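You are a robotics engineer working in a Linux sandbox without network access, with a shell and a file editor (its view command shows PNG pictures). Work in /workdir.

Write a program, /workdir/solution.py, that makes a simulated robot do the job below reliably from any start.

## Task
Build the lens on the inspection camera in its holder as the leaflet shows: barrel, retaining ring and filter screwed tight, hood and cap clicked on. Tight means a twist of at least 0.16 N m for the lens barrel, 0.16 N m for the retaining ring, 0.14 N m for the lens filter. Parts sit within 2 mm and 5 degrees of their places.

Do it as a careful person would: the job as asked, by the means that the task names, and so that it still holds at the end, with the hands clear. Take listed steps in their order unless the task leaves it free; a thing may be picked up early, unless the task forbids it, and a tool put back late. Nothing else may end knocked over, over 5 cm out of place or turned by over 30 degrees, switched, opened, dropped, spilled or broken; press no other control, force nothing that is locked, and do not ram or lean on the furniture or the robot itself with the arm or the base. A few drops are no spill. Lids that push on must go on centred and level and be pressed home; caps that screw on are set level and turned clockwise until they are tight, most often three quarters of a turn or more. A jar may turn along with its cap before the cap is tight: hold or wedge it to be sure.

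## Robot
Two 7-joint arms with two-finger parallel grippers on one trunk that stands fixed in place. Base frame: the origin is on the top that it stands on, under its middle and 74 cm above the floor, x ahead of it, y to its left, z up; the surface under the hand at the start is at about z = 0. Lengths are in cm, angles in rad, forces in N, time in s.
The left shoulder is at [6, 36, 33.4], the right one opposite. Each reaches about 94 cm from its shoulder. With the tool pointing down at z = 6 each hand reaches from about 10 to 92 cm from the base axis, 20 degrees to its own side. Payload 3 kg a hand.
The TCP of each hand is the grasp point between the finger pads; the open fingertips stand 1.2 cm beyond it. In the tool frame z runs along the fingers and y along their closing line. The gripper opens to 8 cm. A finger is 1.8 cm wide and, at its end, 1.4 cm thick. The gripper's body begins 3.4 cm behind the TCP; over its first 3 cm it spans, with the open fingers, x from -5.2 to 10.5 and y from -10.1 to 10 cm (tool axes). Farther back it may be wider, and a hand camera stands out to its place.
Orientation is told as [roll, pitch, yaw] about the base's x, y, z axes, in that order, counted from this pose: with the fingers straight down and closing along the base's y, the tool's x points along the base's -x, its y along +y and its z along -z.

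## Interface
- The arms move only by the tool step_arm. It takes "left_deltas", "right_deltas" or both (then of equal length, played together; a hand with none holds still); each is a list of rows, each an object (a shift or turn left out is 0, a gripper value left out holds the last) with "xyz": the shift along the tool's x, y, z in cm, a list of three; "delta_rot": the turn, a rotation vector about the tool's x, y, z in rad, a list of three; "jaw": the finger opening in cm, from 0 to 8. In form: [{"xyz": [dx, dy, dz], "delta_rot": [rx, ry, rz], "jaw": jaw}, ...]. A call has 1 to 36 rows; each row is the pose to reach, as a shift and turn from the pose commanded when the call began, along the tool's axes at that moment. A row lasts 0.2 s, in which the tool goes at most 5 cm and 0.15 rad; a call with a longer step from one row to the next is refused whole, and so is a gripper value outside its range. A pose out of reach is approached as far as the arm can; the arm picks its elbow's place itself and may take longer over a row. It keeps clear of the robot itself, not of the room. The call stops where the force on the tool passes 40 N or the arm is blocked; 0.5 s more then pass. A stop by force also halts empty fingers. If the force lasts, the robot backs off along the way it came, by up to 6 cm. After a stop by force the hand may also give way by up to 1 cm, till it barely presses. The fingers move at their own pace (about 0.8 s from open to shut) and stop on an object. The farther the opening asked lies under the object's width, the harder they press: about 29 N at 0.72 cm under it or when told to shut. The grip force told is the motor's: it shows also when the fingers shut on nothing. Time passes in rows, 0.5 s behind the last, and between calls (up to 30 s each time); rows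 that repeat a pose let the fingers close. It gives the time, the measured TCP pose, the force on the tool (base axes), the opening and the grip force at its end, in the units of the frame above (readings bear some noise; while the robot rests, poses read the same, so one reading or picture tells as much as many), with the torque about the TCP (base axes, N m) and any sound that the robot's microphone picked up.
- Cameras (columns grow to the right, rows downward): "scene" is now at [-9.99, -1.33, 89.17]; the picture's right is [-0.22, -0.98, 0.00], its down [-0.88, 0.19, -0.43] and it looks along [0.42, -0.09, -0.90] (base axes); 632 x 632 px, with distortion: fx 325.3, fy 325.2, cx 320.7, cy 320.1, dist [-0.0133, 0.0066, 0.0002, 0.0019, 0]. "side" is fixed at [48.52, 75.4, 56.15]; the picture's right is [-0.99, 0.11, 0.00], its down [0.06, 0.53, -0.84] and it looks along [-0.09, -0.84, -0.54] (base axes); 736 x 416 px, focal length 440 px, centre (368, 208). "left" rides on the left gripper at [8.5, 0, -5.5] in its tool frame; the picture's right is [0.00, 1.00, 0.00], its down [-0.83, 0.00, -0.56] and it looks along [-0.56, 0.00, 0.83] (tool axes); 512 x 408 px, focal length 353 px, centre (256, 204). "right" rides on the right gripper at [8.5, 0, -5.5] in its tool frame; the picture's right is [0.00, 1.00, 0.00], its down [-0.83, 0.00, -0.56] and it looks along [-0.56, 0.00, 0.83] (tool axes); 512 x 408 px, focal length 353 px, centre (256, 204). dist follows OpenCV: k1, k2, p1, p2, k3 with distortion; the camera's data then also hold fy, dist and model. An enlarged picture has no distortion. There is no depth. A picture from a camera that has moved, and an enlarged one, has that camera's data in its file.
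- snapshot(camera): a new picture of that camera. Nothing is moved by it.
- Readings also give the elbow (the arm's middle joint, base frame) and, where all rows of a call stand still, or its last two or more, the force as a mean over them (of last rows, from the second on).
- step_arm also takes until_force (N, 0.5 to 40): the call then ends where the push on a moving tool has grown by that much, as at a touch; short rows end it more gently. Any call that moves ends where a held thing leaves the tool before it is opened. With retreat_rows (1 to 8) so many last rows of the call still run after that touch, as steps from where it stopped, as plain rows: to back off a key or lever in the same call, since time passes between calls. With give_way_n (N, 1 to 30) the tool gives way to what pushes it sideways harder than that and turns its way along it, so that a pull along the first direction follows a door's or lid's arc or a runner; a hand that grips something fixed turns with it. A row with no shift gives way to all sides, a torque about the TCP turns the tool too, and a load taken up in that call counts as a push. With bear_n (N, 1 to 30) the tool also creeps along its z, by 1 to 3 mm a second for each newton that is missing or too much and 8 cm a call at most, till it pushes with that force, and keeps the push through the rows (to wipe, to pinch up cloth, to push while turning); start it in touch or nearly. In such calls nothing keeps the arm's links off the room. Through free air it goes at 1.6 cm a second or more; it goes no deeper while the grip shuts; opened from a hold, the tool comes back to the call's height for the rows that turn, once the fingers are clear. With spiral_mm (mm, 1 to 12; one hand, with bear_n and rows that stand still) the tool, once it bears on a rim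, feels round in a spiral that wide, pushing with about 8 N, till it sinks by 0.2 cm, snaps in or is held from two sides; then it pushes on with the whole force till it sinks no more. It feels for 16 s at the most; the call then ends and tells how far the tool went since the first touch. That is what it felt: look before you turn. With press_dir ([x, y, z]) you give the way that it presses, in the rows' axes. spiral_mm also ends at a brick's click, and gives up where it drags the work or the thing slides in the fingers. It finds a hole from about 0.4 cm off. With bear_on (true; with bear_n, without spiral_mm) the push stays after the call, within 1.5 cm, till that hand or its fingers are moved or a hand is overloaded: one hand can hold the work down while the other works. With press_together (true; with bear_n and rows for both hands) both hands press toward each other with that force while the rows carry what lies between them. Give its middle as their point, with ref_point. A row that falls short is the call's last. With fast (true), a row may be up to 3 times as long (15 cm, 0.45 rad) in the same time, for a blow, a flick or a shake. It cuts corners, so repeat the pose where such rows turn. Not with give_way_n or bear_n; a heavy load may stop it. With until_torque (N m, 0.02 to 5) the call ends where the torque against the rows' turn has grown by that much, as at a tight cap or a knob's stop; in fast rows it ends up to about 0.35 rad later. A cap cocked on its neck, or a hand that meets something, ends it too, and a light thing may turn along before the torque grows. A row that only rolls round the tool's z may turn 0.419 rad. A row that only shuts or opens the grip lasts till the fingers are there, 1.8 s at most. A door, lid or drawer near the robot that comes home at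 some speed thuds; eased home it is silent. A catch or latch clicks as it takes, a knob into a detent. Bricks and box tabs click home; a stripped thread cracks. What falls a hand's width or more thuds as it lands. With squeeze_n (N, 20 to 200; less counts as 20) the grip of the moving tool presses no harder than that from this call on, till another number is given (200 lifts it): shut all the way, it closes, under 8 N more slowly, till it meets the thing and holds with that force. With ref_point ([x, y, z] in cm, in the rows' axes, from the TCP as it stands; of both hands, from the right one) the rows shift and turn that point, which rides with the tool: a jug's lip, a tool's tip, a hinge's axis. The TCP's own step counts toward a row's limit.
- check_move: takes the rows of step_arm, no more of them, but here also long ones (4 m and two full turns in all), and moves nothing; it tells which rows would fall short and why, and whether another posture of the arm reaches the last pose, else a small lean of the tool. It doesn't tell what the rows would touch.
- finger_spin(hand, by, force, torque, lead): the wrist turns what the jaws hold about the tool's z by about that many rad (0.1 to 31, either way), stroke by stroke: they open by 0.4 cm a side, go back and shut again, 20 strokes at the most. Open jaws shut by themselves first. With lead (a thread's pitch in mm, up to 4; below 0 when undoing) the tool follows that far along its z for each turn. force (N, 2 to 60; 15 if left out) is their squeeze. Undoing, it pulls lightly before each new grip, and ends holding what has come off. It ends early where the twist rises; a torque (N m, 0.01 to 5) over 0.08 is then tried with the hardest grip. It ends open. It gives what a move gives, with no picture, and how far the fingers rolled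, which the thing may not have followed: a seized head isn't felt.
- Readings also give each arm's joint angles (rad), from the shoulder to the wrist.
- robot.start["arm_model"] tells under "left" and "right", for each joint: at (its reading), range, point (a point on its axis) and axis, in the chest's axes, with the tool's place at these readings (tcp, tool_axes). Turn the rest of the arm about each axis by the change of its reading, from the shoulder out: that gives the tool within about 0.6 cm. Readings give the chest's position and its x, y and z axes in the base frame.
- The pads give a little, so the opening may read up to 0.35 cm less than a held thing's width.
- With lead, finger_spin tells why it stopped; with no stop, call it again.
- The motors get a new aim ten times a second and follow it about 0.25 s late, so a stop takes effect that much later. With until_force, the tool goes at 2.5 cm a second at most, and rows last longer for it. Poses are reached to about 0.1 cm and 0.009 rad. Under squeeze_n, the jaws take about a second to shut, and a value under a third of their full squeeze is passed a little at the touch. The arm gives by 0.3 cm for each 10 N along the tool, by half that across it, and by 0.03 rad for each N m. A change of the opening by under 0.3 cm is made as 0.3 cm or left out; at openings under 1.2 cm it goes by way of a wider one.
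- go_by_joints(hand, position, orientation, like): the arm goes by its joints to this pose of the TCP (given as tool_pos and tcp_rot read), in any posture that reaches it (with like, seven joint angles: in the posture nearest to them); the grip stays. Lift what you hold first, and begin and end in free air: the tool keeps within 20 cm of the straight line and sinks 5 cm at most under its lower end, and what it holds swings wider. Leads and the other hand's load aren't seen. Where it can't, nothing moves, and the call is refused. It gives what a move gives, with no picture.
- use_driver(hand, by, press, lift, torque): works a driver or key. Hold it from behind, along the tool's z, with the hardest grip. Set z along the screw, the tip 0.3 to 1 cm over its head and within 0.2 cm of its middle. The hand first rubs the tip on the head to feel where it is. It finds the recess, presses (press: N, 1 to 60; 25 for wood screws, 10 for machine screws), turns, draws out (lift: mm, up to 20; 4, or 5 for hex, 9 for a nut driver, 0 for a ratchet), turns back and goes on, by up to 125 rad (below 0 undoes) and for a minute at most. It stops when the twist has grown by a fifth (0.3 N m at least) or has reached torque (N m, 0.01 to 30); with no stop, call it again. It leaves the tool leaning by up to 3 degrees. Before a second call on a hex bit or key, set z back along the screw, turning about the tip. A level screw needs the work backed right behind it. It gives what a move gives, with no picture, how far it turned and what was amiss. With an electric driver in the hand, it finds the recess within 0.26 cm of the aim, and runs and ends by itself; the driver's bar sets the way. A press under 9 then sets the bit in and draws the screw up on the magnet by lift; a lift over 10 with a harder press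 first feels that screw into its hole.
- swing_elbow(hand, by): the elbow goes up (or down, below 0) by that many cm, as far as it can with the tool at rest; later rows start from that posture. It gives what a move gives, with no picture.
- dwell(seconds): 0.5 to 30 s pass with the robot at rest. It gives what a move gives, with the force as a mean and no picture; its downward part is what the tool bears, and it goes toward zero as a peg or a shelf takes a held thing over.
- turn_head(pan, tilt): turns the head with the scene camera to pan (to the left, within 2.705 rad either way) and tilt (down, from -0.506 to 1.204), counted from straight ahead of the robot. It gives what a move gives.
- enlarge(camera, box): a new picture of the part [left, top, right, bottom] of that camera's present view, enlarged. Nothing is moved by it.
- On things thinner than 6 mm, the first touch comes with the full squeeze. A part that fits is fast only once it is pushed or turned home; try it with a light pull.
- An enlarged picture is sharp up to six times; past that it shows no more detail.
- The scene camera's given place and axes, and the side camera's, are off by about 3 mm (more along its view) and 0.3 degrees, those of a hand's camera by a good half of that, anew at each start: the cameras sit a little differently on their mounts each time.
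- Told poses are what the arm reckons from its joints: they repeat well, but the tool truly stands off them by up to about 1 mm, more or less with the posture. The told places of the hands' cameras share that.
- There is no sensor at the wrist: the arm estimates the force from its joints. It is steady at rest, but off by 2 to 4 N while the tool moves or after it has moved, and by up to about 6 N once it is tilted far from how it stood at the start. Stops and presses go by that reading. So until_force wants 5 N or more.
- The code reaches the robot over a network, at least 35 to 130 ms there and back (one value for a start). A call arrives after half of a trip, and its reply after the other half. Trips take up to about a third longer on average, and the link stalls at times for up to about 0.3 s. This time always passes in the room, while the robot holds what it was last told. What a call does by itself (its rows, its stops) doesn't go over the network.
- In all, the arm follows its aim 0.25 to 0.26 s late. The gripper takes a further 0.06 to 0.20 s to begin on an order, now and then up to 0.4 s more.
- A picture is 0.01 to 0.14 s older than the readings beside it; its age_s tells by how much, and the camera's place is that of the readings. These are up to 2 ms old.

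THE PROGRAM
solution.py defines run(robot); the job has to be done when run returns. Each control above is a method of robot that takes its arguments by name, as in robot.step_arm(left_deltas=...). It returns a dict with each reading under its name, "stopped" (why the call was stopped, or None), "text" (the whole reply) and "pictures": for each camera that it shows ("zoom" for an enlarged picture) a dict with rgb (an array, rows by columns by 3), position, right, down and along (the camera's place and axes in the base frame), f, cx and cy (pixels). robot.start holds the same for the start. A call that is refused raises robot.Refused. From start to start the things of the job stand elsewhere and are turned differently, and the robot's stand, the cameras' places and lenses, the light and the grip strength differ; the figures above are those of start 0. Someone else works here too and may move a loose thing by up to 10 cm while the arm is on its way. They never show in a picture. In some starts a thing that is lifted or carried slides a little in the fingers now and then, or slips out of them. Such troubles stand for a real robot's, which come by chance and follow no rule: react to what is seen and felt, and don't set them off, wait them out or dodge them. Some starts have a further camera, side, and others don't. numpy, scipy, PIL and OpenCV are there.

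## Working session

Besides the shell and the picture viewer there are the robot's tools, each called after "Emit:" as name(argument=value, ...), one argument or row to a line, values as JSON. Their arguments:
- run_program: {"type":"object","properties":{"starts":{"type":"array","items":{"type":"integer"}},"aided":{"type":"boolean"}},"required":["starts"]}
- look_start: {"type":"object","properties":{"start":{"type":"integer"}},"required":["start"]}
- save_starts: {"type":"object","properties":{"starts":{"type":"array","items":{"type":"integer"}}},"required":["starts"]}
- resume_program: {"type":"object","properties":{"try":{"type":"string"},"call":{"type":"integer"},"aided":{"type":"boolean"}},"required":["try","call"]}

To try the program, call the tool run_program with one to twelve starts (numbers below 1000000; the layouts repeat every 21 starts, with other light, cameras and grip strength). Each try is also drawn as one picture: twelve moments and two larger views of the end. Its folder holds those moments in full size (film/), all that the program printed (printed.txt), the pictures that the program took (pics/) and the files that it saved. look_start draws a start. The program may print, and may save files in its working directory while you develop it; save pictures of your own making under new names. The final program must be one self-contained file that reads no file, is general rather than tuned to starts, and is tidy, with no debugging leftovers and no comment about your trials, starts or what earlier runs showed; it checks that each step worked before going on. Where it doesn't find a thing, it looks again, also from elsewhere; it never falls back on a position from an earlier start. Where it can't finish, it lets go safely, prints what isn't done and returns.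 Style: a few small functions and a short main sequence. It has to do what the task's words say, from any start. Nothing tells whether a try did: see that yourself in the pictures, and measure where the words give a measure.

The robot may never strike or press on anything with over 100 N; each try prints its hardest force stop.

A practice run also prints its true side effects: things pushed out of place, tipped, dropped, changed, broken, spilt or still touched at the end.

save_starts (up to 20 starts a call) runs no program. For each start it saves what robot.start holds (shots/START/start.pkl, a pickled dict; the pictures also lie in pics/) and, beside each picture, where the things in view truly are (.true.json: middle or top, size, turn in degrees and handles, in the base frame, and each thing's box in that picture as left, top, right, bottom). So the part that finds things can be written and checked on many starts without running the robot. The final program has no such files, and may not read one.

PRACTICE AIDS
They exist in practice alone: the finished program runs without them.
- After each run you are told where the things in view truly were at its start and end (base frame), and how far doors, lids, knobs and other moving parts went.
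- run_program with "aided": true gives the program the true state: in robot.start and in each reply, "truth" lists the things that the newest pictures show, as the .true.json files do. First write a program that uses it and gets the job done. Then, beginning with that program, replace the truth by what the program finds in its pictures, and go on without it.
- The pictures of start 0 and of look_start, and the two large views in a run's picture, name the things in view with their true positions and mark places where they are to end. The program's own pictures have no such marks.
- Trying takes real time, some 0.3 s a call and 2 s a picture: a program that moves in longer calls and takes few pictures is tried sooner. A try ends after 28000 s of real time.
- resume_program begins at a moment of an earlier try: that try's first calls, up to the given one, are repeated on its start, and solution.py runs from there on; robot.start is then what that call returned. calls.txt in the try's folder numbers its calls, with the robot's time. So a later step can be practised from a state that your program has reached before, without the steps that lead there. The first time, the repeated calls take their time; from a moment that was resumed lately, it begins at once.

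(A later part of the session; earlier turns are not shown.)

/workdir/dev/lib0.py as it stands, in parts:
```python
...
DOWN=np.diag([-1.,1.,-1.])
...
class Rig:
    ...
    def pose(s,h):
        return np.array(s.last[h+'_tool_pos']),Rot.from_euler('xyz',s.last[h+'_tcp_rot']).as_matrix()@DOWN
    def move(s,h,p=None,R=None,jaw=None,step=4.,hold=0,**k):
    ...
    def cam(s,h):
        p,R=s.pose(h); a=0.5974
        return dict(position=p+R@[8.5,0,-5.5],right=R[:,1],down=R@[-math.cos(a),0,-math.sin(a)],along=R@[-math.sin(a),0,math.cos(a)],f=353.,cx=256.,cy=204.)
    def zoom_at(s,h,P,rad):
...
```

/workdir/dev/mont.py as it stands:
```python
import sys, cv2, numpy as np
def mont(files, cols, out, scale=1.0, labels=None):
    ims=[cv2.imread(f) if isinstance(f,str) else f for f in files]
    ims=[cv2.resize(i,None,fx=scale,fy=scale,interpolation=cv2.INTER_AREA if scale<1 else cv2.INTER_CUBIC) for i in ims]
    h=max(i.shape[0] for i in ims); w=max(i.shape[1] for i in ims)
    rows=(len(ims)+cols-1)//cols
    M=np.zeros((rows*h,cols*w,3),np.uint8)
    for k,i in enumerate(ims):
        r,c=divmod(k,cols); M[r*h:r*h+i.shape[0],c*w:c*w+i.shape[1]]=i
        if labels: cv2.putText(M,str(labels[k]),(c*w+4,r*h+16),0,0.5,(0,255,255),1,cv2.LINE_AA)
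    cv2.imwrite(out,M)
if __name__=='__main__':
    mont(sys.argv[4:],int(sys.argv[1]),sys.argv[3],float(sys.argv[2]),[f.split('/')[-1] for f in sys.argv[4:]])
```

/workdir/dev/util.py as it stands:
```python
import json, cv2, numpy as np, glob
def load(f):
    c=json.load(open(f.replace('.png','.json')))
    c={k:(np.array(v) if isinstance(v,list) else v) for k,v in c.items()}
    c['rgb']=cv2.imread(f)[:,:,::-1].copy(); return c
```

Emit:
run_program(
  starts=[17],
  aided=true,
)

```text
start 17: the program ran to its end; ended at 110 s after 84 calls; force stops 0; side effects: none; picture: runs/008_start17/film.png
truly, at the start (base frame, cm): rear lens cell middle [35.6, 36.8, 0.7], turned 101.0 degrees; short spacer middle [19.4, -11.8, 0.6], turned -113.0 degrees; second lens cell middle [27.1, 29.8, 1.6], turned 97.0 degrees; aperture stop middle [48.9, 24.3, 0.7], turned 35.0 degrees; third lens cell middle [24.1, -5.9, 0.7], turned -178.0 degrees; long spacer middle [25.6, 20.9, 1.7], turned 135.0 degrees; front lens cell middle [14.0, 14.9, 0.8], turned 35.0 degrees; iris ring middle [27.3, -53.1, 0.7], turned -111.0 degrees; scale ring middle [10.0, -20.8, 0.6], turned -165.0 degrees; focus ring middle [44.1, -8.8, 1.8], turned 168.0 degrees; lens barrel middle [41.7, -41.6, 3.0], turned 80.0 degrees; retaining ring middle [30.6, -30.1, 1.8], turned 42.0 degrees; lens filter middle [28.3, -39.5, 1.5], turned -55.0 degrees; lens hood middle [39.5, -23.3, 2.1], turned -68.0 degrees; dust cap middle [32.5, 4.1, 1.5], turned -161.0 degrees; leaflet middle [60.5, -7.2, 13.3], turned -88.0 degrees
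truly, at the end (base frame, cm): rear lens cell middle [35.6, 36.8, 0.7], turned 101.0 degrees; short spacer middle [19.4, -11.8, 0.6], turned -113.0 degrees; second lens cell middle [27.1, 29.8, 1.6], turned 97.0 degrees; aperture stop middle [48.9, 24.3, 0.7], turned 35.0 degrees; third lens cell middle [24.1, -5.9, 0.7], turned -178.0 degrees; long spacer middle [25.6, 20.9, 1.7], turned 135.0 degrees; front lens cell middle [14.0, 14.9, 0.8], turned 35.0 degrees; iris ring middle [27.3, -53.1, 0.7], turned -111.0 degrees; scale ring middle [10.0, -20.8, 0.6], turned -165.0 degrees; focus ring middle [44.1, -8.8, 1.8], turned 168.0 degrees; lens barrel middle [41.7, -41.6, 3.0], turned 80.0 degrees; retaining ring middle [30.6, -30.1, 1.8], turned 42.0 degrees; lens filter middle [28.3, -39.5, 1.5], turned -55.0 degrees; lens hood middle [39.5, -23.3, 2.1], turned -68.0 degrees; dust cap middle [32.5, 4.1, 1.5], turned -161.0 degrees; inspection camera middle [30.8, -7.8, 3.0], turned -90.0 degrees
{'name': 'inspection camera', 'centre': [30.8, -7.8, 3.0], 'size': [5.0, 5.0, 4.4], 'yaw': -90.0, 'tilt': 0, 'foot_top_z': [0.8, 5.2]}
right 0 10 [0.298, -0.182, 0.593, 2.798, 0.211, 0.503, 0.7]
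right 0 3 [0.23, 0.117, 0.56, 2.789, -0.244, 0.26, 1.025]
right -45 3 [0.108, 0.133, 0.667, 2.784, -0.312, 0.265, 0.286]
right -90 3 [-0.038, 0.15, 0.789, 2.784, -0.393, 0.267, -0.449]
right -90 10 [-0.035, -0.246, 0.967, 2.787, 0.405, 0.532, -1.004]
right -135 3 [-0.099, 0.161, 0.845, 2.777, -0.436, 0.286, -1.199]
right 0 3 [0.349, 0.108, 0.452, 2.794, -0.206, 0.25, 1.004]
right 45 3 [0.464, 0.105, 0.351, 2.793, -0.143, 0.255, 1.733]
right 90 3 [1.857, 0.175, -0.89, 2.775, 0.485, 0.29, 2.084]
right 90 10 [2.847, 0.389, -1.873, 2.761, 0.681, 0.616, 1.936]
right 0 6 [2.546, 0.129, -1.614, 2.794, 0.367, 0.375, 0.585]
left 0 10 [0.295, 0.22, 0.745, 2.386, -0.262, 0.609, 1.248]
left 0 3 [0.419, 0.415, 0.578, 2.358, -0.496, 0.482, 1.4]
left -45 3 [0.267, 0.466, 0.723, 2.346, -0.639, 0.524, 0.719]
left -90 3 [0.14, 0.529, 0.843, 2.334, -0.766, 0.574, 0.016]
left -90 10 [-0.07, 0.38, 1.098, 2.36, -0.553, 0.679, -0.126]
left -135 3 [0.019, 0.621, 0.962, 2.313, -0.895, 0.651, -0.688]
left 0 3 [0.428, 0.41, 0.571, 2.361, -0.49, 0.473, 1.403]
left 45 3 [0.632, 0.367, 0.386, 2.372, -0.321, 0.452, 2.073]
left 90 3 [2.004, 0.552, -0.873, 2.325, 0.796, 0.593, 2.077]
left 90 10 [2.34, 0.562, -1.262, 2.339, 0.801, 0.787, 2.07]
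left 0 6 [1.986, 0.429, -0.88, 2.353, 0.604, 0.595, 0.63]
0.0
{'name': 'lens barrel', 'centre': [41.7, -41.6, 3.0], 'size': [4.7, 4.7, 8.2], 'yaw': 80.0, 'tilt': 93, 'foot_top_z': [0.5, 5.6]}
```

```bash
cd /workdir; d=$(ls -d runs/* | tail -1); a=($(ls $d/pics/*.png)); python3 dev/mont.py 4 0.9 out/l.png ${a[@]:6:3} ${a[@]: -10}
```

```text
(no output)
```

View /workdir/out/l.png

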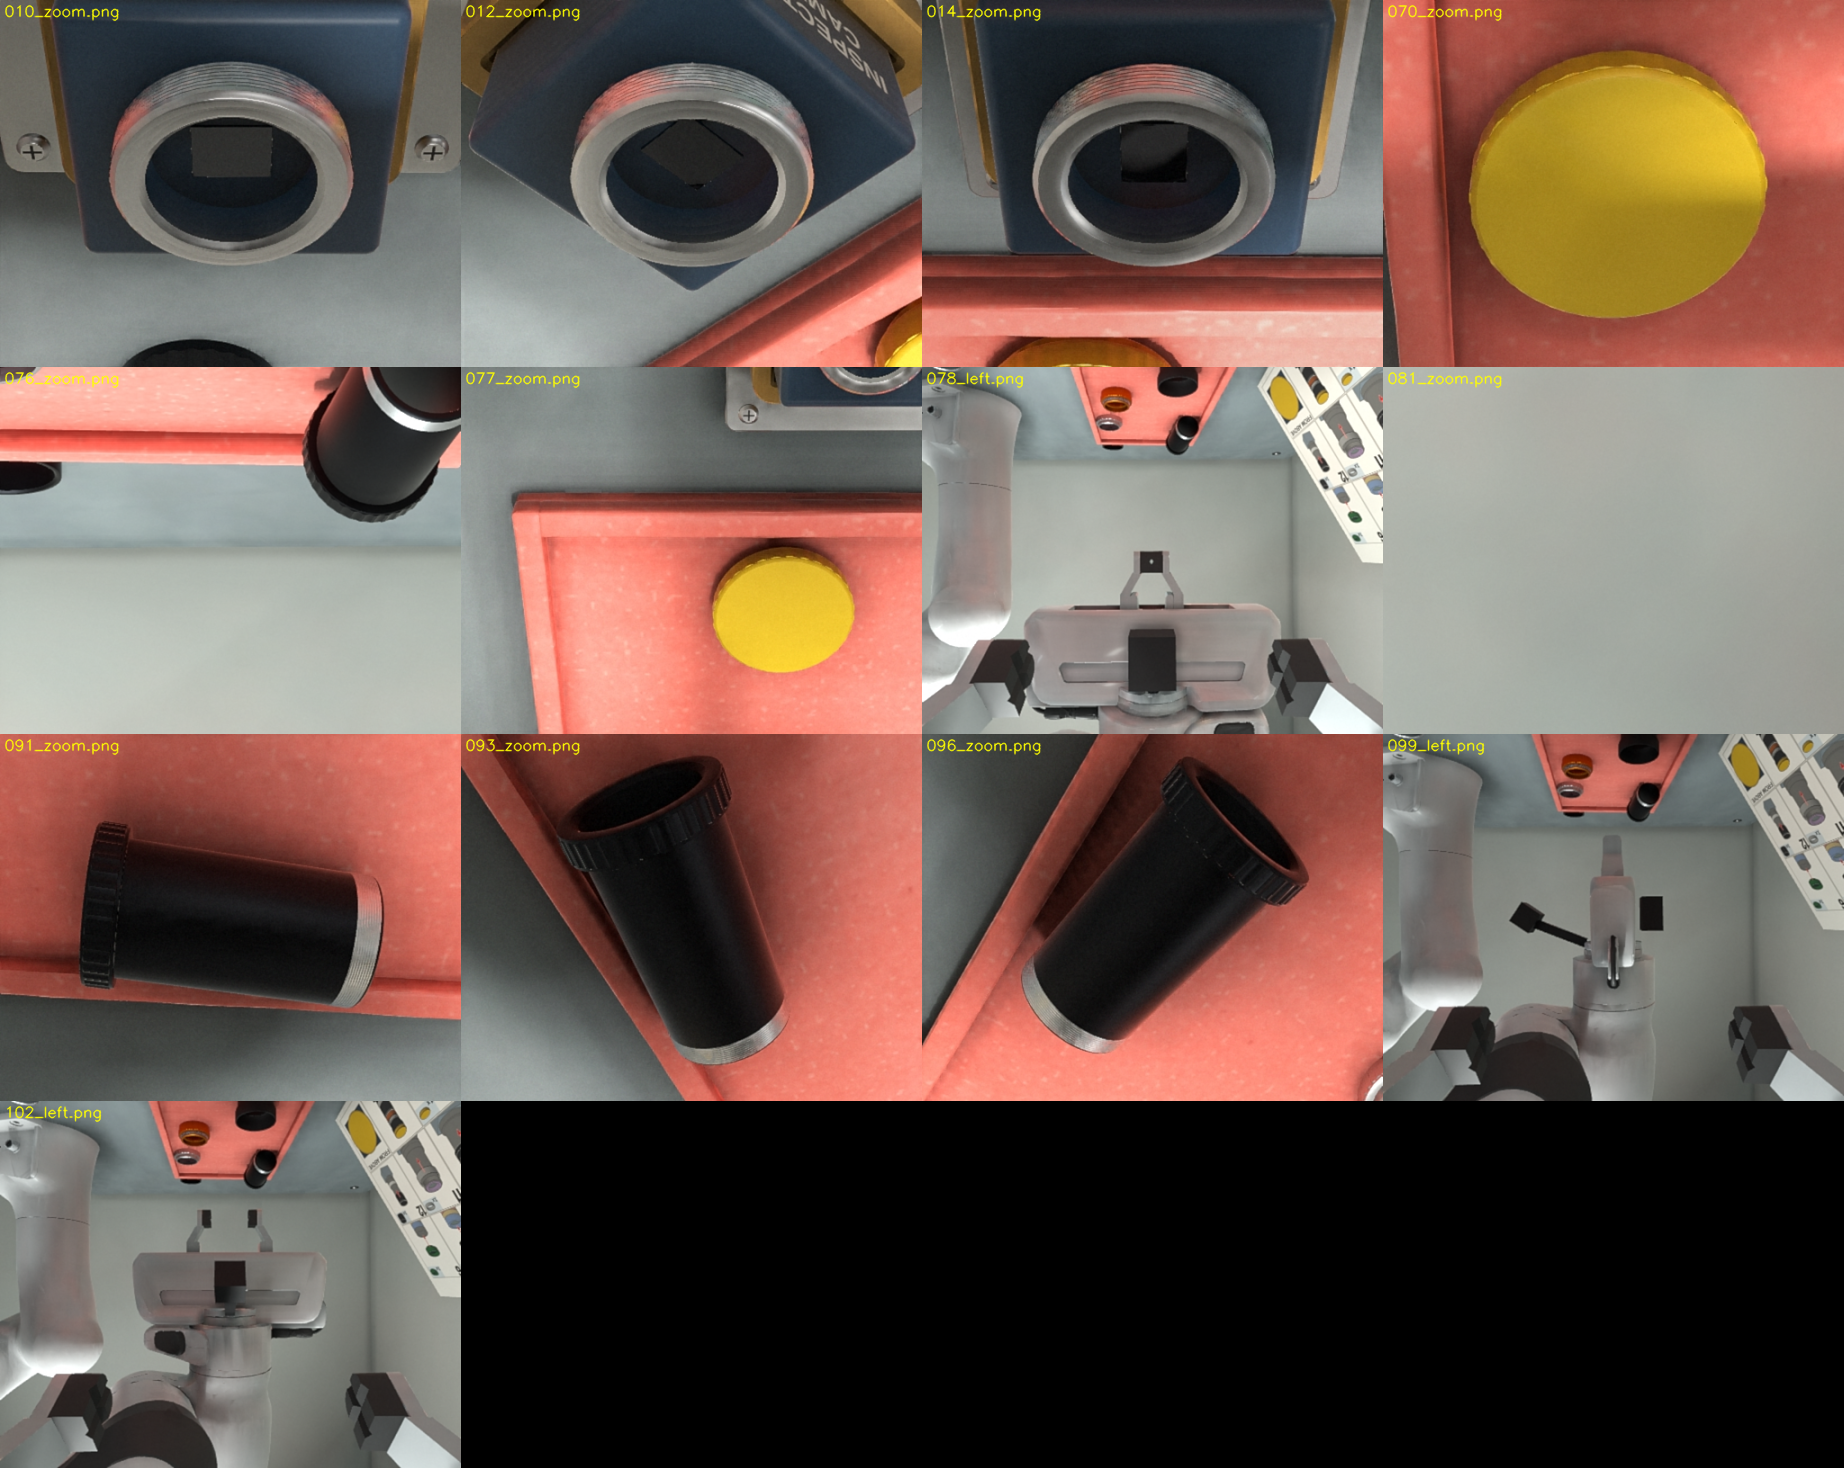

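```bash
cd /workdir; cat > dev/fit0.py <<'E'
import numpy as np, cv2, math
from scipy.spatial.transform import Rotation as Rot
def unit(v): v=np.asarray(v,float); return v/np.linalg.norm(v,axis=-1,keepdims=True)
def proj(c,P):
    d=np.asarray(P,float)-c['position']; z=d@c['along']
    return np.stack([c['cx']+c['f']*(d@c['right'])/z,c['cy']+c['f']*(d@c['down'])/z],-1)
def frame(axis):
    x=unit(np.cross([0,1,0] if abs(axis[1])<.9 else [1,0,0],axis)); return np.stack([x,np.cross(axis,x),axis],1)
def outline(prof,eye,n=90):
    """points, tangents of the visible occluding contours; eye in part coordinates"""
    p=np.array(prof,float); e=np.roll(p,-1,0)-p; nrm=unit(np.c_[e[:,1],-e[:,0]])
    rho,t0,h=math.hypot(*eye[:2]),math.atan2(eye[1],eye[0]),eye[2]
    th=np.linspace(0,2*np.pi,n,endpoint=False); P=[];T=[];K=[]
    for i,(r,z) in enumerate(p):
        if r<.01: continue
        a,b=nrm[i-1],nrm[i]
        if a[0]*b[1]-a[1]*b[0]>0:
            v=np.c_[rho*np.cos(th)-r,np.full(n,h-z)]
            t=th[(v@a)*(v@b)<0]+t0
            P.append(np.c_[r*np.cos(t),r*np.sin(t),t*0+z]); T.append(np.c_[-np.sin(t),np.cos(t),t*0]); K.append(t*0+i)
        if b[0]>.5:
            co=(b[0]*r+b[1]*(z-h))/(b[0]*rho+1e-9)
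            if abs(co)<1:
                m=int(np.linalg.norm(e[i])*n/12); s=(np.arange(m)+.5)/max(m,1)
                for t in (t0+math.acos(co),t0-math.acos(co)):
                    q=p[i]+s[:,None]*e[i]; d=unit([e[i,0]*math.cos(t),e[i,0]*math.sin(t),e[i,1]])
                    P.append(np.c_[q[:,0]*math.cos(t),q[:,0]*math.sin(t),q[:,1]]); T.append(np.tile(d,(m,1))); K.append(s*0+i+.5)
    P,T,K=np.concatenate(P),np.concatenate(T),np.concatenate(K)
    z0=p[:,1].min()-.1
    mask=np.zeros((int((p[:,1].max()-z0)*100)+12,int(p[:,0].max()*100)+12),np.uint8)
    cv2.fillPoly(mask,[np.round((p-[0,z0])*100).astype(np.int32)],1); mask=cv2.erode(mask,np.ones((3,3)))
    Q=P[:,None]+unit(eye-P)[:,None]*(np.linspace(.2,3,70)**2)[:,None]
    i=np.clip((Q[...,2]-z0)*100,0,mask.shape[0]-1).astype(int); j=np.minimum(np.hypot(Q[...,0],Q[...,1])*100,mask.shape[1]-1).astype(int)
    ok=~mask[i,j].any(1)
    return P[ok],T[ok],K[ok]
def prep(c):
    if 'img' not in c: c['img']=cv2.GaussianBlur(np.log(c['rgb'].astype(np.float32)+25),(0,0),.9)
    return c['img']
def sample(img,uv):
    return cv2.remap(img,(uv[...,0]-.5).astype(np.float32),(uv[...,1]-.5).astype(np.float32),cv2.INTER_LINEAR,borderMode=cv2.BORDER_REPLICATE)
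def edges(c,P,T,reach):
    uv=proj(c,P); t=unit(proj(c,P+.01*T)-uv); n=np.c_[t[:,1],-t[:,0]]
    s=np.arange(-reach-1,reach+1.01,.5); img=prep(c)
    pr=sum(sample(img,uv[:,None]+s[:,None]*n[:,None]+k*t[:,None]) for k in(-2,0,2))/3
    g=np.linalg.norm(pr[:,2:]-pr[:,:-2],axis=2); s=s[1:-1]
    peak=np.zeros_like(g); peak[:,1:-1]=(g[:,1:-1]>=g[:,2:])&(g[:,1:-1]>g[:,:-2])
    k=np.clip(np.argmax(peak*np.sqrt(g)*np.exp(-(s/reach)**2),1),1,len(s)-2); i=np.arange(len(k))
    a,b,d=g[i,k-1],g[i,k],g[i,k+1]
    off=s[k]+.25*np.clip((a-d)/np.minimum(a-2*b+d,-1e-9),-1,1)
    H,W=img.shape[:2]; ins=(uv>3).all(1)&(uv<[W-3,H-3]).all(1)
    return uv+off[:,None]*n,n,peak[i,k]*np.clip(b/.06,0,1)**2*ins
def draw(c,P,col=(0,255,0),im=None,k=1):
    if im is None: im=cv2.resize((255*(c['rgb'][:,:,::-1]/255.)**.7).astype('u1'),None,fx=k,fy=k,interpolation=cv2.INTER_CUBIC)
    for u,v in proj(c,P)*k:
        if 0<=u<im.shape[1] and 0<=v<im.shape[0]: im[int(v),int(u)]=col; im[int(v),max(0,int(u)-1)]=col
    return im
E
cat > dev/cal0.py <<'E'
import sys; sys.path.insert(0,'dev')
import pickle
from fit0 import *
from lib0 import DOWN
from mont import mont
from scipy.optimize import least_squares
np.set_printoptions(precision=3,suppress=True,linewidth=160)
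D=pickle.load(open('runs/008_start17/D.pkl','rb'))
def mount(a): return [(a[0],-.6),(a[0],-a[1]),(a[0]-a[1]*.3,-a[1]*.3),(a[0]-a[1],0),(a[2]+a[3],0),(a[2],-a[3]),(a[2],-.6)]
def fixc(c,x):
    C=np.stack([c['right'],c['down'],c['along']],1); C2=C@Rot.from_rotvec(x[3:6]).as_matrix()
    prep(c); return dict(c,position=c['position']+C@x[:3],right=C2[:,0],down=C2[:,1],along=C2[:,2])
ims=[]
for h in('right','left'):
    V=[d for d in D if d[0]=='mount' and d[1]==h]
    for _,_,c,r in V:
        R=Rot.from_euler('xyz',r[h+'_tcp_rot']).as_matrix()@DOWN
        print(R.T@(c['position']-r[h+'_tool_pos']),end=' ')
    print()
    x=np.r_[np.zeros(6),30.8,-7.8,5.2,1.72,.1,1.25,.12]
    for reach in(25,15,10,6,4,3,3):
        obs=[]
        for _,_,c,r in V:
            cc=fixc(c,x); P,T,K=outline(mount(x[9:]),cc['position']-x[6:9])
            ok=(K>=1)&(K==K.round())&(K<=5); P,T,K=P[ok],T[ok],K[ok].astype(int)
            e,n,w=edges(cc,P+x[6:9],T,reach); obs.append((c,unit(P[:,:2]),K,e,n,w))
        def res(x,split=False):
            pr=np.array(mount(x[9:])); out=[]
            for c,u,K,e,n,w in obs:
                P=np.c_[u*pr[K,:1],pr[K,1]]+x[6:9]; out.append(((proj(fixc(c,x),P)-e)*n).sum(1)*np.sqrt(w))
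            return out if split else np.r_[np.concatenate(out),x[:3]/.3,x[3:6]/.003,(x[9:]-[1.72,.1,1.25,.12])/(.001 if reach>9 else .03)]
        x=least_squares(res,x,loss='cauchy',f_scale=reach/4,x_scale=[1]*3+[.05]*3+[1]*7).x
    print(h,x,[float(np.round(np.median(abs(r)),2)) for r in res(x,True)])
    # single view fits
    for (c,u,K,e,n,w) in obs:
        pr=np.array(mount(x[9:])); cc=fixc(c,x)
        f=lambda p:((proj(cc,np.c_[u*pr[K,:1],pr[K,1]]+p)-e)*n).sum(1)*np.sqrt(w)
        p=least_squares(f,x[6:9],loss='cauchy').x; p2=least_squares(lambda q:f(np.r_[q,x[8]]),x[6:8],loss='cauchy').x
        print('  ',p-x[6:9],p2-x[6:8])
    for k in(1,5):
        c=fixc(V[k][2],x); P,T,K=outline(mount(x[9:]),c['position']-x[6:9]); ims.append(draw(c,P+x[6:9]))
mont(ims,4,'out/l.png')
E
python3 dev/cal0.py
```

```text
[ 8.49  0.   -5.52] [ 8.47  0.   -5.53] [ 8.475 -0.022 -5.503] [ 8.472 -0.053 -5.519] [ 8.49  -0.042 -5.52 ] [ 8.528 -0.002 -5.52 ] [ 8.462  0.003 -5.529] [ 8.485  0.049 -5.51 ] [ 8.519  0.051 -5.537] [ 8.5    0.025 -5.51 ] [ 8.471  0.034 -5.543] 
right [ 0.009  0.969 -1.794 -0.003 -0.    -0.002 30.85  -7.795  7.145  1.754  0.054  1.239  0.073] [1.26, 0.25, 0.37, 0.35, 0.55, 0.48, 0.21, 0.32, 0.44, 0.13, 1.22]
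   [-0.009  0.001 -0.033] [-0.027  0.001]
   [-0.012 -0.001  0.005] [-0.007 -0.002]
   [ 0.001  0.009 -0.01 ] [-0.006  0.003]
   [ 0.006  0.016 -0.012] [0.006 0.003]
   [ 0.002  0.023 -0.021] [0.002 0.012]
   [-0.003 -0.004 -0.011] [ 0.004 -0.011]
   [-0.008 -0.005  0.008] [-0.    -0.005]
   [ 0.005  0.002 -0.001] [0.004 0.002]
   [-0.003  0.009  0.02 ] [-0.003 -0.01 ]
   [ 0.002 -0.003 -0.01 ] [0.002 0.002]
   [ 0.011 -0.008  0.02 ] [ 0.027 -0.008]
[ 8.48  -0.045 -5.49 ] [ 8.5   -0.052 -5.49 ] [ 8.467 -0.01  -5.477] [ 8.47  0.02 -5.5 ] [ 8.46  -0.002 -5.47 ] [ 8.493  0.012 -5.493] [ 8.489 -0.037 -5.487] [ 8.547 -0.031 -5.476] [ 8.549 -0.036 -5.497] [ 8.568 -0.016 -5.497] [ 8.51  -0.052 -5.49 ] 
left [ 0.032  0.027 -0.529 -0.005  0.003 -0.    30.866 -7.776  5.453  1.746  0.068  1.23   0.087] [0.22, 0.34, 0.35, 0.45, 0.82, 0.38, 0.21, 0.26, 0.57, 1.49, 1.0]
   [-0.002 -0.006  0.003] [-0.    -0.006]
   [-0.001 -0.006  0.006] [ 0.005 -0.007]
   [ 0.006 -0.003 -0.015] [-0.004  0.007]
   [ 0.01  -0.017 -0.022] [0.01  0.004]
   [-0.     0.012  0.027] [-0.002 -0.003]
   [-0.024 -0.018 -0.033] [-0.002  0.004]
   [ 0.013  0.002 -0.016] [-0.002  0.001]
   [-0.002 -0.002  0.007] [0.002 0.003]
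   [ 0.003 -0.044  0.052] [0.004 0.007]
   [-0.03  -0.044  0.062] [-0.03  -0.009]
   [-0.031 -0.003  0.051] [ 0.012 -0.003]
```

View /workdir/out/l.png

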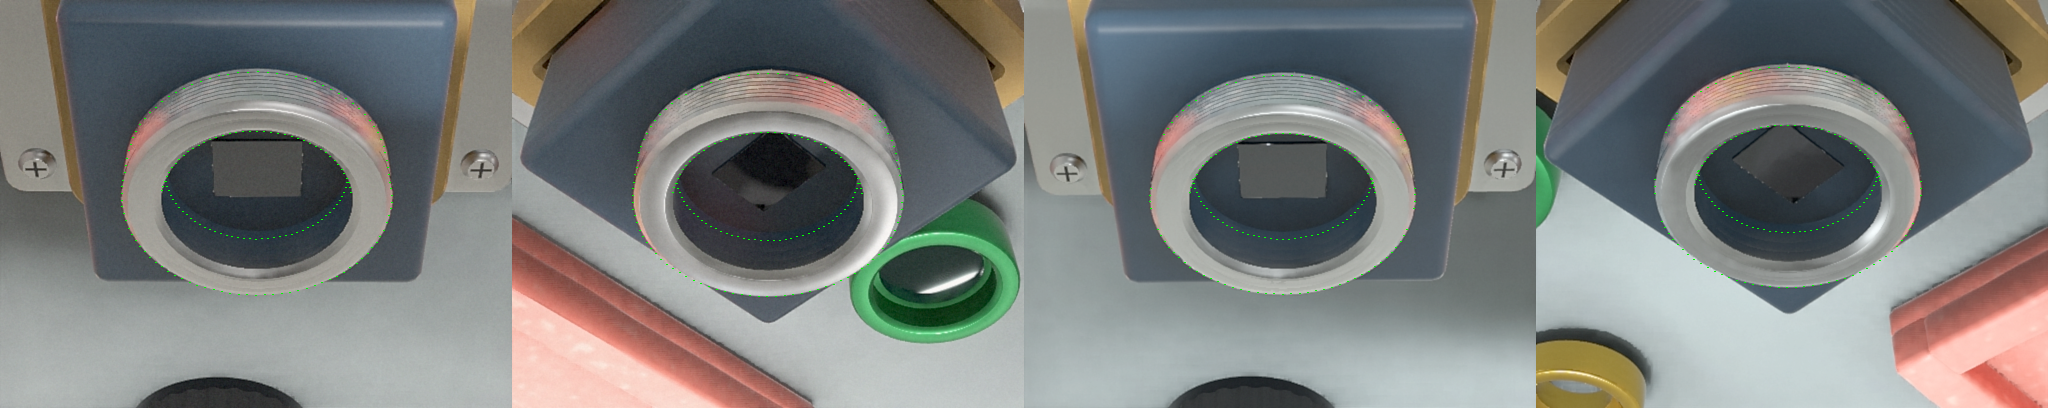

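```bash
cd /workdir; cat > dev/shape0.py <<'E'
import sys; sys.path.insert(0,'dev')
import pickle
from fit0 import *
from util import load
from lib0 import DOWN
from mont import mont
from scipy.optimize import least_squares
np.set_printoptions(precision=3,suppress=True,linewidth=160)
def cell(h): return (lambda a:[(0,0),(1.1,0),(1.2,.1),(1.2,.4),(1.7-a[3],.4),(1.7,.4+a[3]),(1.7,h-a[0]),(1.7-a[0],h),(a[1]+a[2],h),(a[1],h-a[2]),(a[1],h-.45),(0,h-.45)]),[.05,1.25,.08,.02]
def ring(h,k=0): return (lambda a:[(a[1]+a[3],0),(2.35-a[0],0),(2.35,a[0]),(2.35,h-a[0]),(2.35-a[0],h),(a[1]+a[2],h),(a[1],h-a[2]),(a[1],a[3])]),[.04,2.1,.05,.08]
focus=(lambda a:[(a[1]+a[3],0),(2.35-a[0],0),(2.35,a[0]),(2.35,.3),(2.41,.32),(2.41,3.28),(2.35,3.3),(2.35,3.6-a[0]),(2.35-a[0],3.6),(a[1]+a[2],3.6),(a[1],3.6-a[2]),(a[1],a[3])]),[.04,2.1,.05,.08]
filt=(lambda a:[(0,.6),(2.1,.6),(2.1,0),(2.35,0),(2.38,.08),(2.38,.82),(2.35,.9),(a[0],.9),(a[0],1.4-a[1]),(a[0]-a[1],1.4),(a[2],1.4),(a[2],.95),(0,.95)]),[2.02,.08,1.8]
ret=(lambda a:[(2.1,0),(2.35,0),(2.35,.7),(2.39,.72),(2.39,1.35),(2.35,1.45),(a[0],1.45),(a[0],2-a[1]),(a[0]-a[1],2),(a[2],2),(a[2],a[4]),(a[3],a[4]),(a[3],.75),(2.1,.75)]),[2.04,.1,1.7,1.4,1.2]
hood=(lambda a:[(a[0]+.1,0),(2.4,0),(2.4,.7),(2.7,1.3),(2.7,2.6),(a[1],2.6),(a[1]-.05,2.5),(a[1]-.05,1.3),(a[0],a[2]),(a[0],.1)]),[2.1,2.55,.7]
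cap=(lambda a:[(0,0),(a[0]-.1,0),(a[0],.1),(a[0],a[1]),(a[2],a[1]),(a[2],1.3-a[3]),(a[2]-a[3],1.3),(0,1.3)]),[2.45,.7,2.68,.05]
barrel=(lambda a:[(a[3]+.1,0),(2.35,0),(2.4,.1),(2.4,a[0]-.1),(2.35,a[0]),(a[1],a[0]),(a[1],7.5),(a[2],7.52),(a[2],8.1),(a[2]-.1,8.2),(1.78,8.2),(1.78,1),(a[3],.6),(a[3],.1)]),[.9,2.05,2.05,1.8]
def held(f,dz):
    c=load(f); R=np.stack([c['right'],c['down'],c['along']],1)@np.array([[0,1,0],[-.827,0,-.5625],[-.5625,0,.827]])
    return c,c['position']-R@[8.5,0,-5.5]+[0,0,-dz],np.array([0,0,1.]),R[:,1]
def table(f,p): return load(f),np.array(p,float),np.array([0,0,1.]),None
A='runs/006_start15/pics/%03d_zoom.png'; B='runs/006_start18/pics/%03d_zoom.png'; C='runs/004_start0/pics/%03d_zoom.png'; E='runs/008_start17/pics/%03d_zoom.png'
ax=np.array([math.cos(math.radians(100)),math.sin(math.radians(100)),0]); ax=unit([.17,.985,-.05])
bar=lambda f:(load(f),np.array([41.7,-41.6,3.])-4.1*ax,ax,None)
J={'third':(cell(1.4),[held(A%96,2.04)]),'rear':(cell(1.4),[held(A%139,1.96)]),'second':(cell(1.6),[held(A%157,2.19)]),'front':(cell(1.6),[table(C%28,[28,22.9,.8])]),'long':(cell(1.8),[table(C%23,[13.6,6.1,0])]),
 'iris':(ring(1.4),[held(A%16,1.97)]),'scale':(ring(1.2),[held(A%36,1.84),table(C%51,[25.5,-50.3,.8])]),'focus':(focus,[held(A%56,4.22)]),
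 'filter':(filt,[held(A%76,1.48),table(C%47,[29.7,-58.9,0])]),'ret':(ret,[held(B%36,2.9)]),'hood':(hood,[held(B%16,3.19),table(C%42,[48.9,-39.8,0])]),
 'cap':(cap,[table(C%18,[32.4,4.8,.8]),table(E%70,[32.5,4.1,.8])]),'barrel':(barrel,[bar(E%91),bar(E%93),bar(E%96)])}
ims=[]
for name,((fn,a0),V) in J.items():
    na=len(a0); x=np.r_[a0,np.zeros(5*len(V))]
    def pose(x,k):
        _,p,a,_=V[k]; q=x[na+5*k:na+5*k+5]; F=frame(a); return p+q[:3],Rot.from_rotvec(F@[q[3],q[4],0]).as_matrix()@F
    for reach in(25,18,12,8,6,4,3,3):
        obs=[]
        for k,(c,_,_,y) in enumerate(V):
            p,F=pose(x,k); pr=np.array(fn(x[:na])); P,T,K=outline(pr,F.T@(c['position']-p),120)
            if y is not None: ok=abs(P@F.T@y)<.8*pr[:,0].max(); P,T,K=P[ok],T[ok],K[ok]
            i=K.astype(int); j=(i+1)%len(pr); s=np.where(K>i,(P[:,2]-pr[i,1])/(pr[j,1]-pr[i,1]+1e-9),0)[:,None]
            e,n,w=edges(c,P@F.T+p,T@F.T,reach); obs.append((c,unit(P[:,:2]),i,j,s,e,n,w))
        def res(x,split=False):
            pr=np.array(fn(x[:na])); out=[]
            for k,(c,u,i,j,s,e,n,w) in enumerate(obs):
                p,F=pose(x,k); q=pr[i]*(1-s)+pr[j]*s
                out.append(((proj(c,np.c_[u*q[:,:1],q[:,1]]@F.T+p)-e)*n).sum(1)*np.sqrt(w))
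            return out if split else np.r_[np.concatenate(out),(x[:na]-a0)/(.001 if reach>12 else .03),(x[na:].reshape(-1,5)/[.2,.2,.1,.003,.003 ]*([1,1,1,.1,.1] if name=='barrel' else 1)).ravel()]
        x=least_squares(res,x,loss='cauchy',f_scale=reach/4).x
    print(name,x[:na],x[na:],[float(np.round(np.median(abs(r)),2)) for r in res(x,True)])
    for k,(c,_,_,y) in enumerate(V):
        if k and name!='barrel': break
        p,F=pose(x,k); P,T,K=outline(fn(x[:na]),F.T@(c['position']-p),120); ims.append(draw(c,P@F.T+p))
mont(ims,4,'out/l.png',1)
E
python3 dev/shape0.py
```

```text
third [0.045 1.238 0.091 0.011] [ 0.116 -0.044 -0.226  0.     0.001] [0.1]
rear [0.061 1.228 0.083 0.032] [ 0.07  -0.032  0.032  0.002 -0.003] [0.13]
second [0.063 1.226 0.086 0.031] [ 0.082 -0.067  0.029  0.001 -0.009] [0.11]
front [0.04  1.245 0.095 0.02 ] [-0.019  0.108 -0.199  0.002 -0.001] [0.2]
long [0.048 1.241 0.084 0.014] [-0.174  0.012 -0.024  0.001 -0.002] [0.13]
iris [0.034 2.098 0.066 0.087] [ 0.119 -0.044 -0.201  0.017 -0.001] [0.13]
scale [-0.028  2.306  0.119  0.006] [ 0.114 -0.088 -0.029  0.     0.     0.749  0.134 -1.578  0.041 -0.123] [0.27, 0.49]
focus [0.19  2.044 0.065 0.085] [ 0.102 -0.207  0.049  0.02  -0.004] [0.33]
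filter [2.034 0.083 1.797] [ 0.127  0.08  -0.317 -0.023  0.005  0.126 -0.003 -0.093  0.003 -0.   ] [0.21, 0.17]
ret [2.116 0.265 1.746 1.358 1.202] [ 0.127  0.02  -0.18   0.025  0.011] [0.35]
hood [2.09  2.525 0.7  ] [ 0.166  0.118 -0.19   0.004 -0.003  0.223 -0.009 -0.13   0.003 -0.003] [0.16, 0.17]
cap [2.498 0.362 2.688 0.357] [-0.03   0.002  0.185 -0.001  0.101  0.191 -0.008  0.227  0.003 -0.016] [0.35, 0.21]
barrel [0.85  2.042 2.038 1.796] [ 0.357 -0.065 -0.193 -0.001  0.01   0.208  0.135 -0.099 -0.005  0.006  0.026  0.154 -0.197 -0.007  0.011] [0.22, 0.51, 0.3]
```

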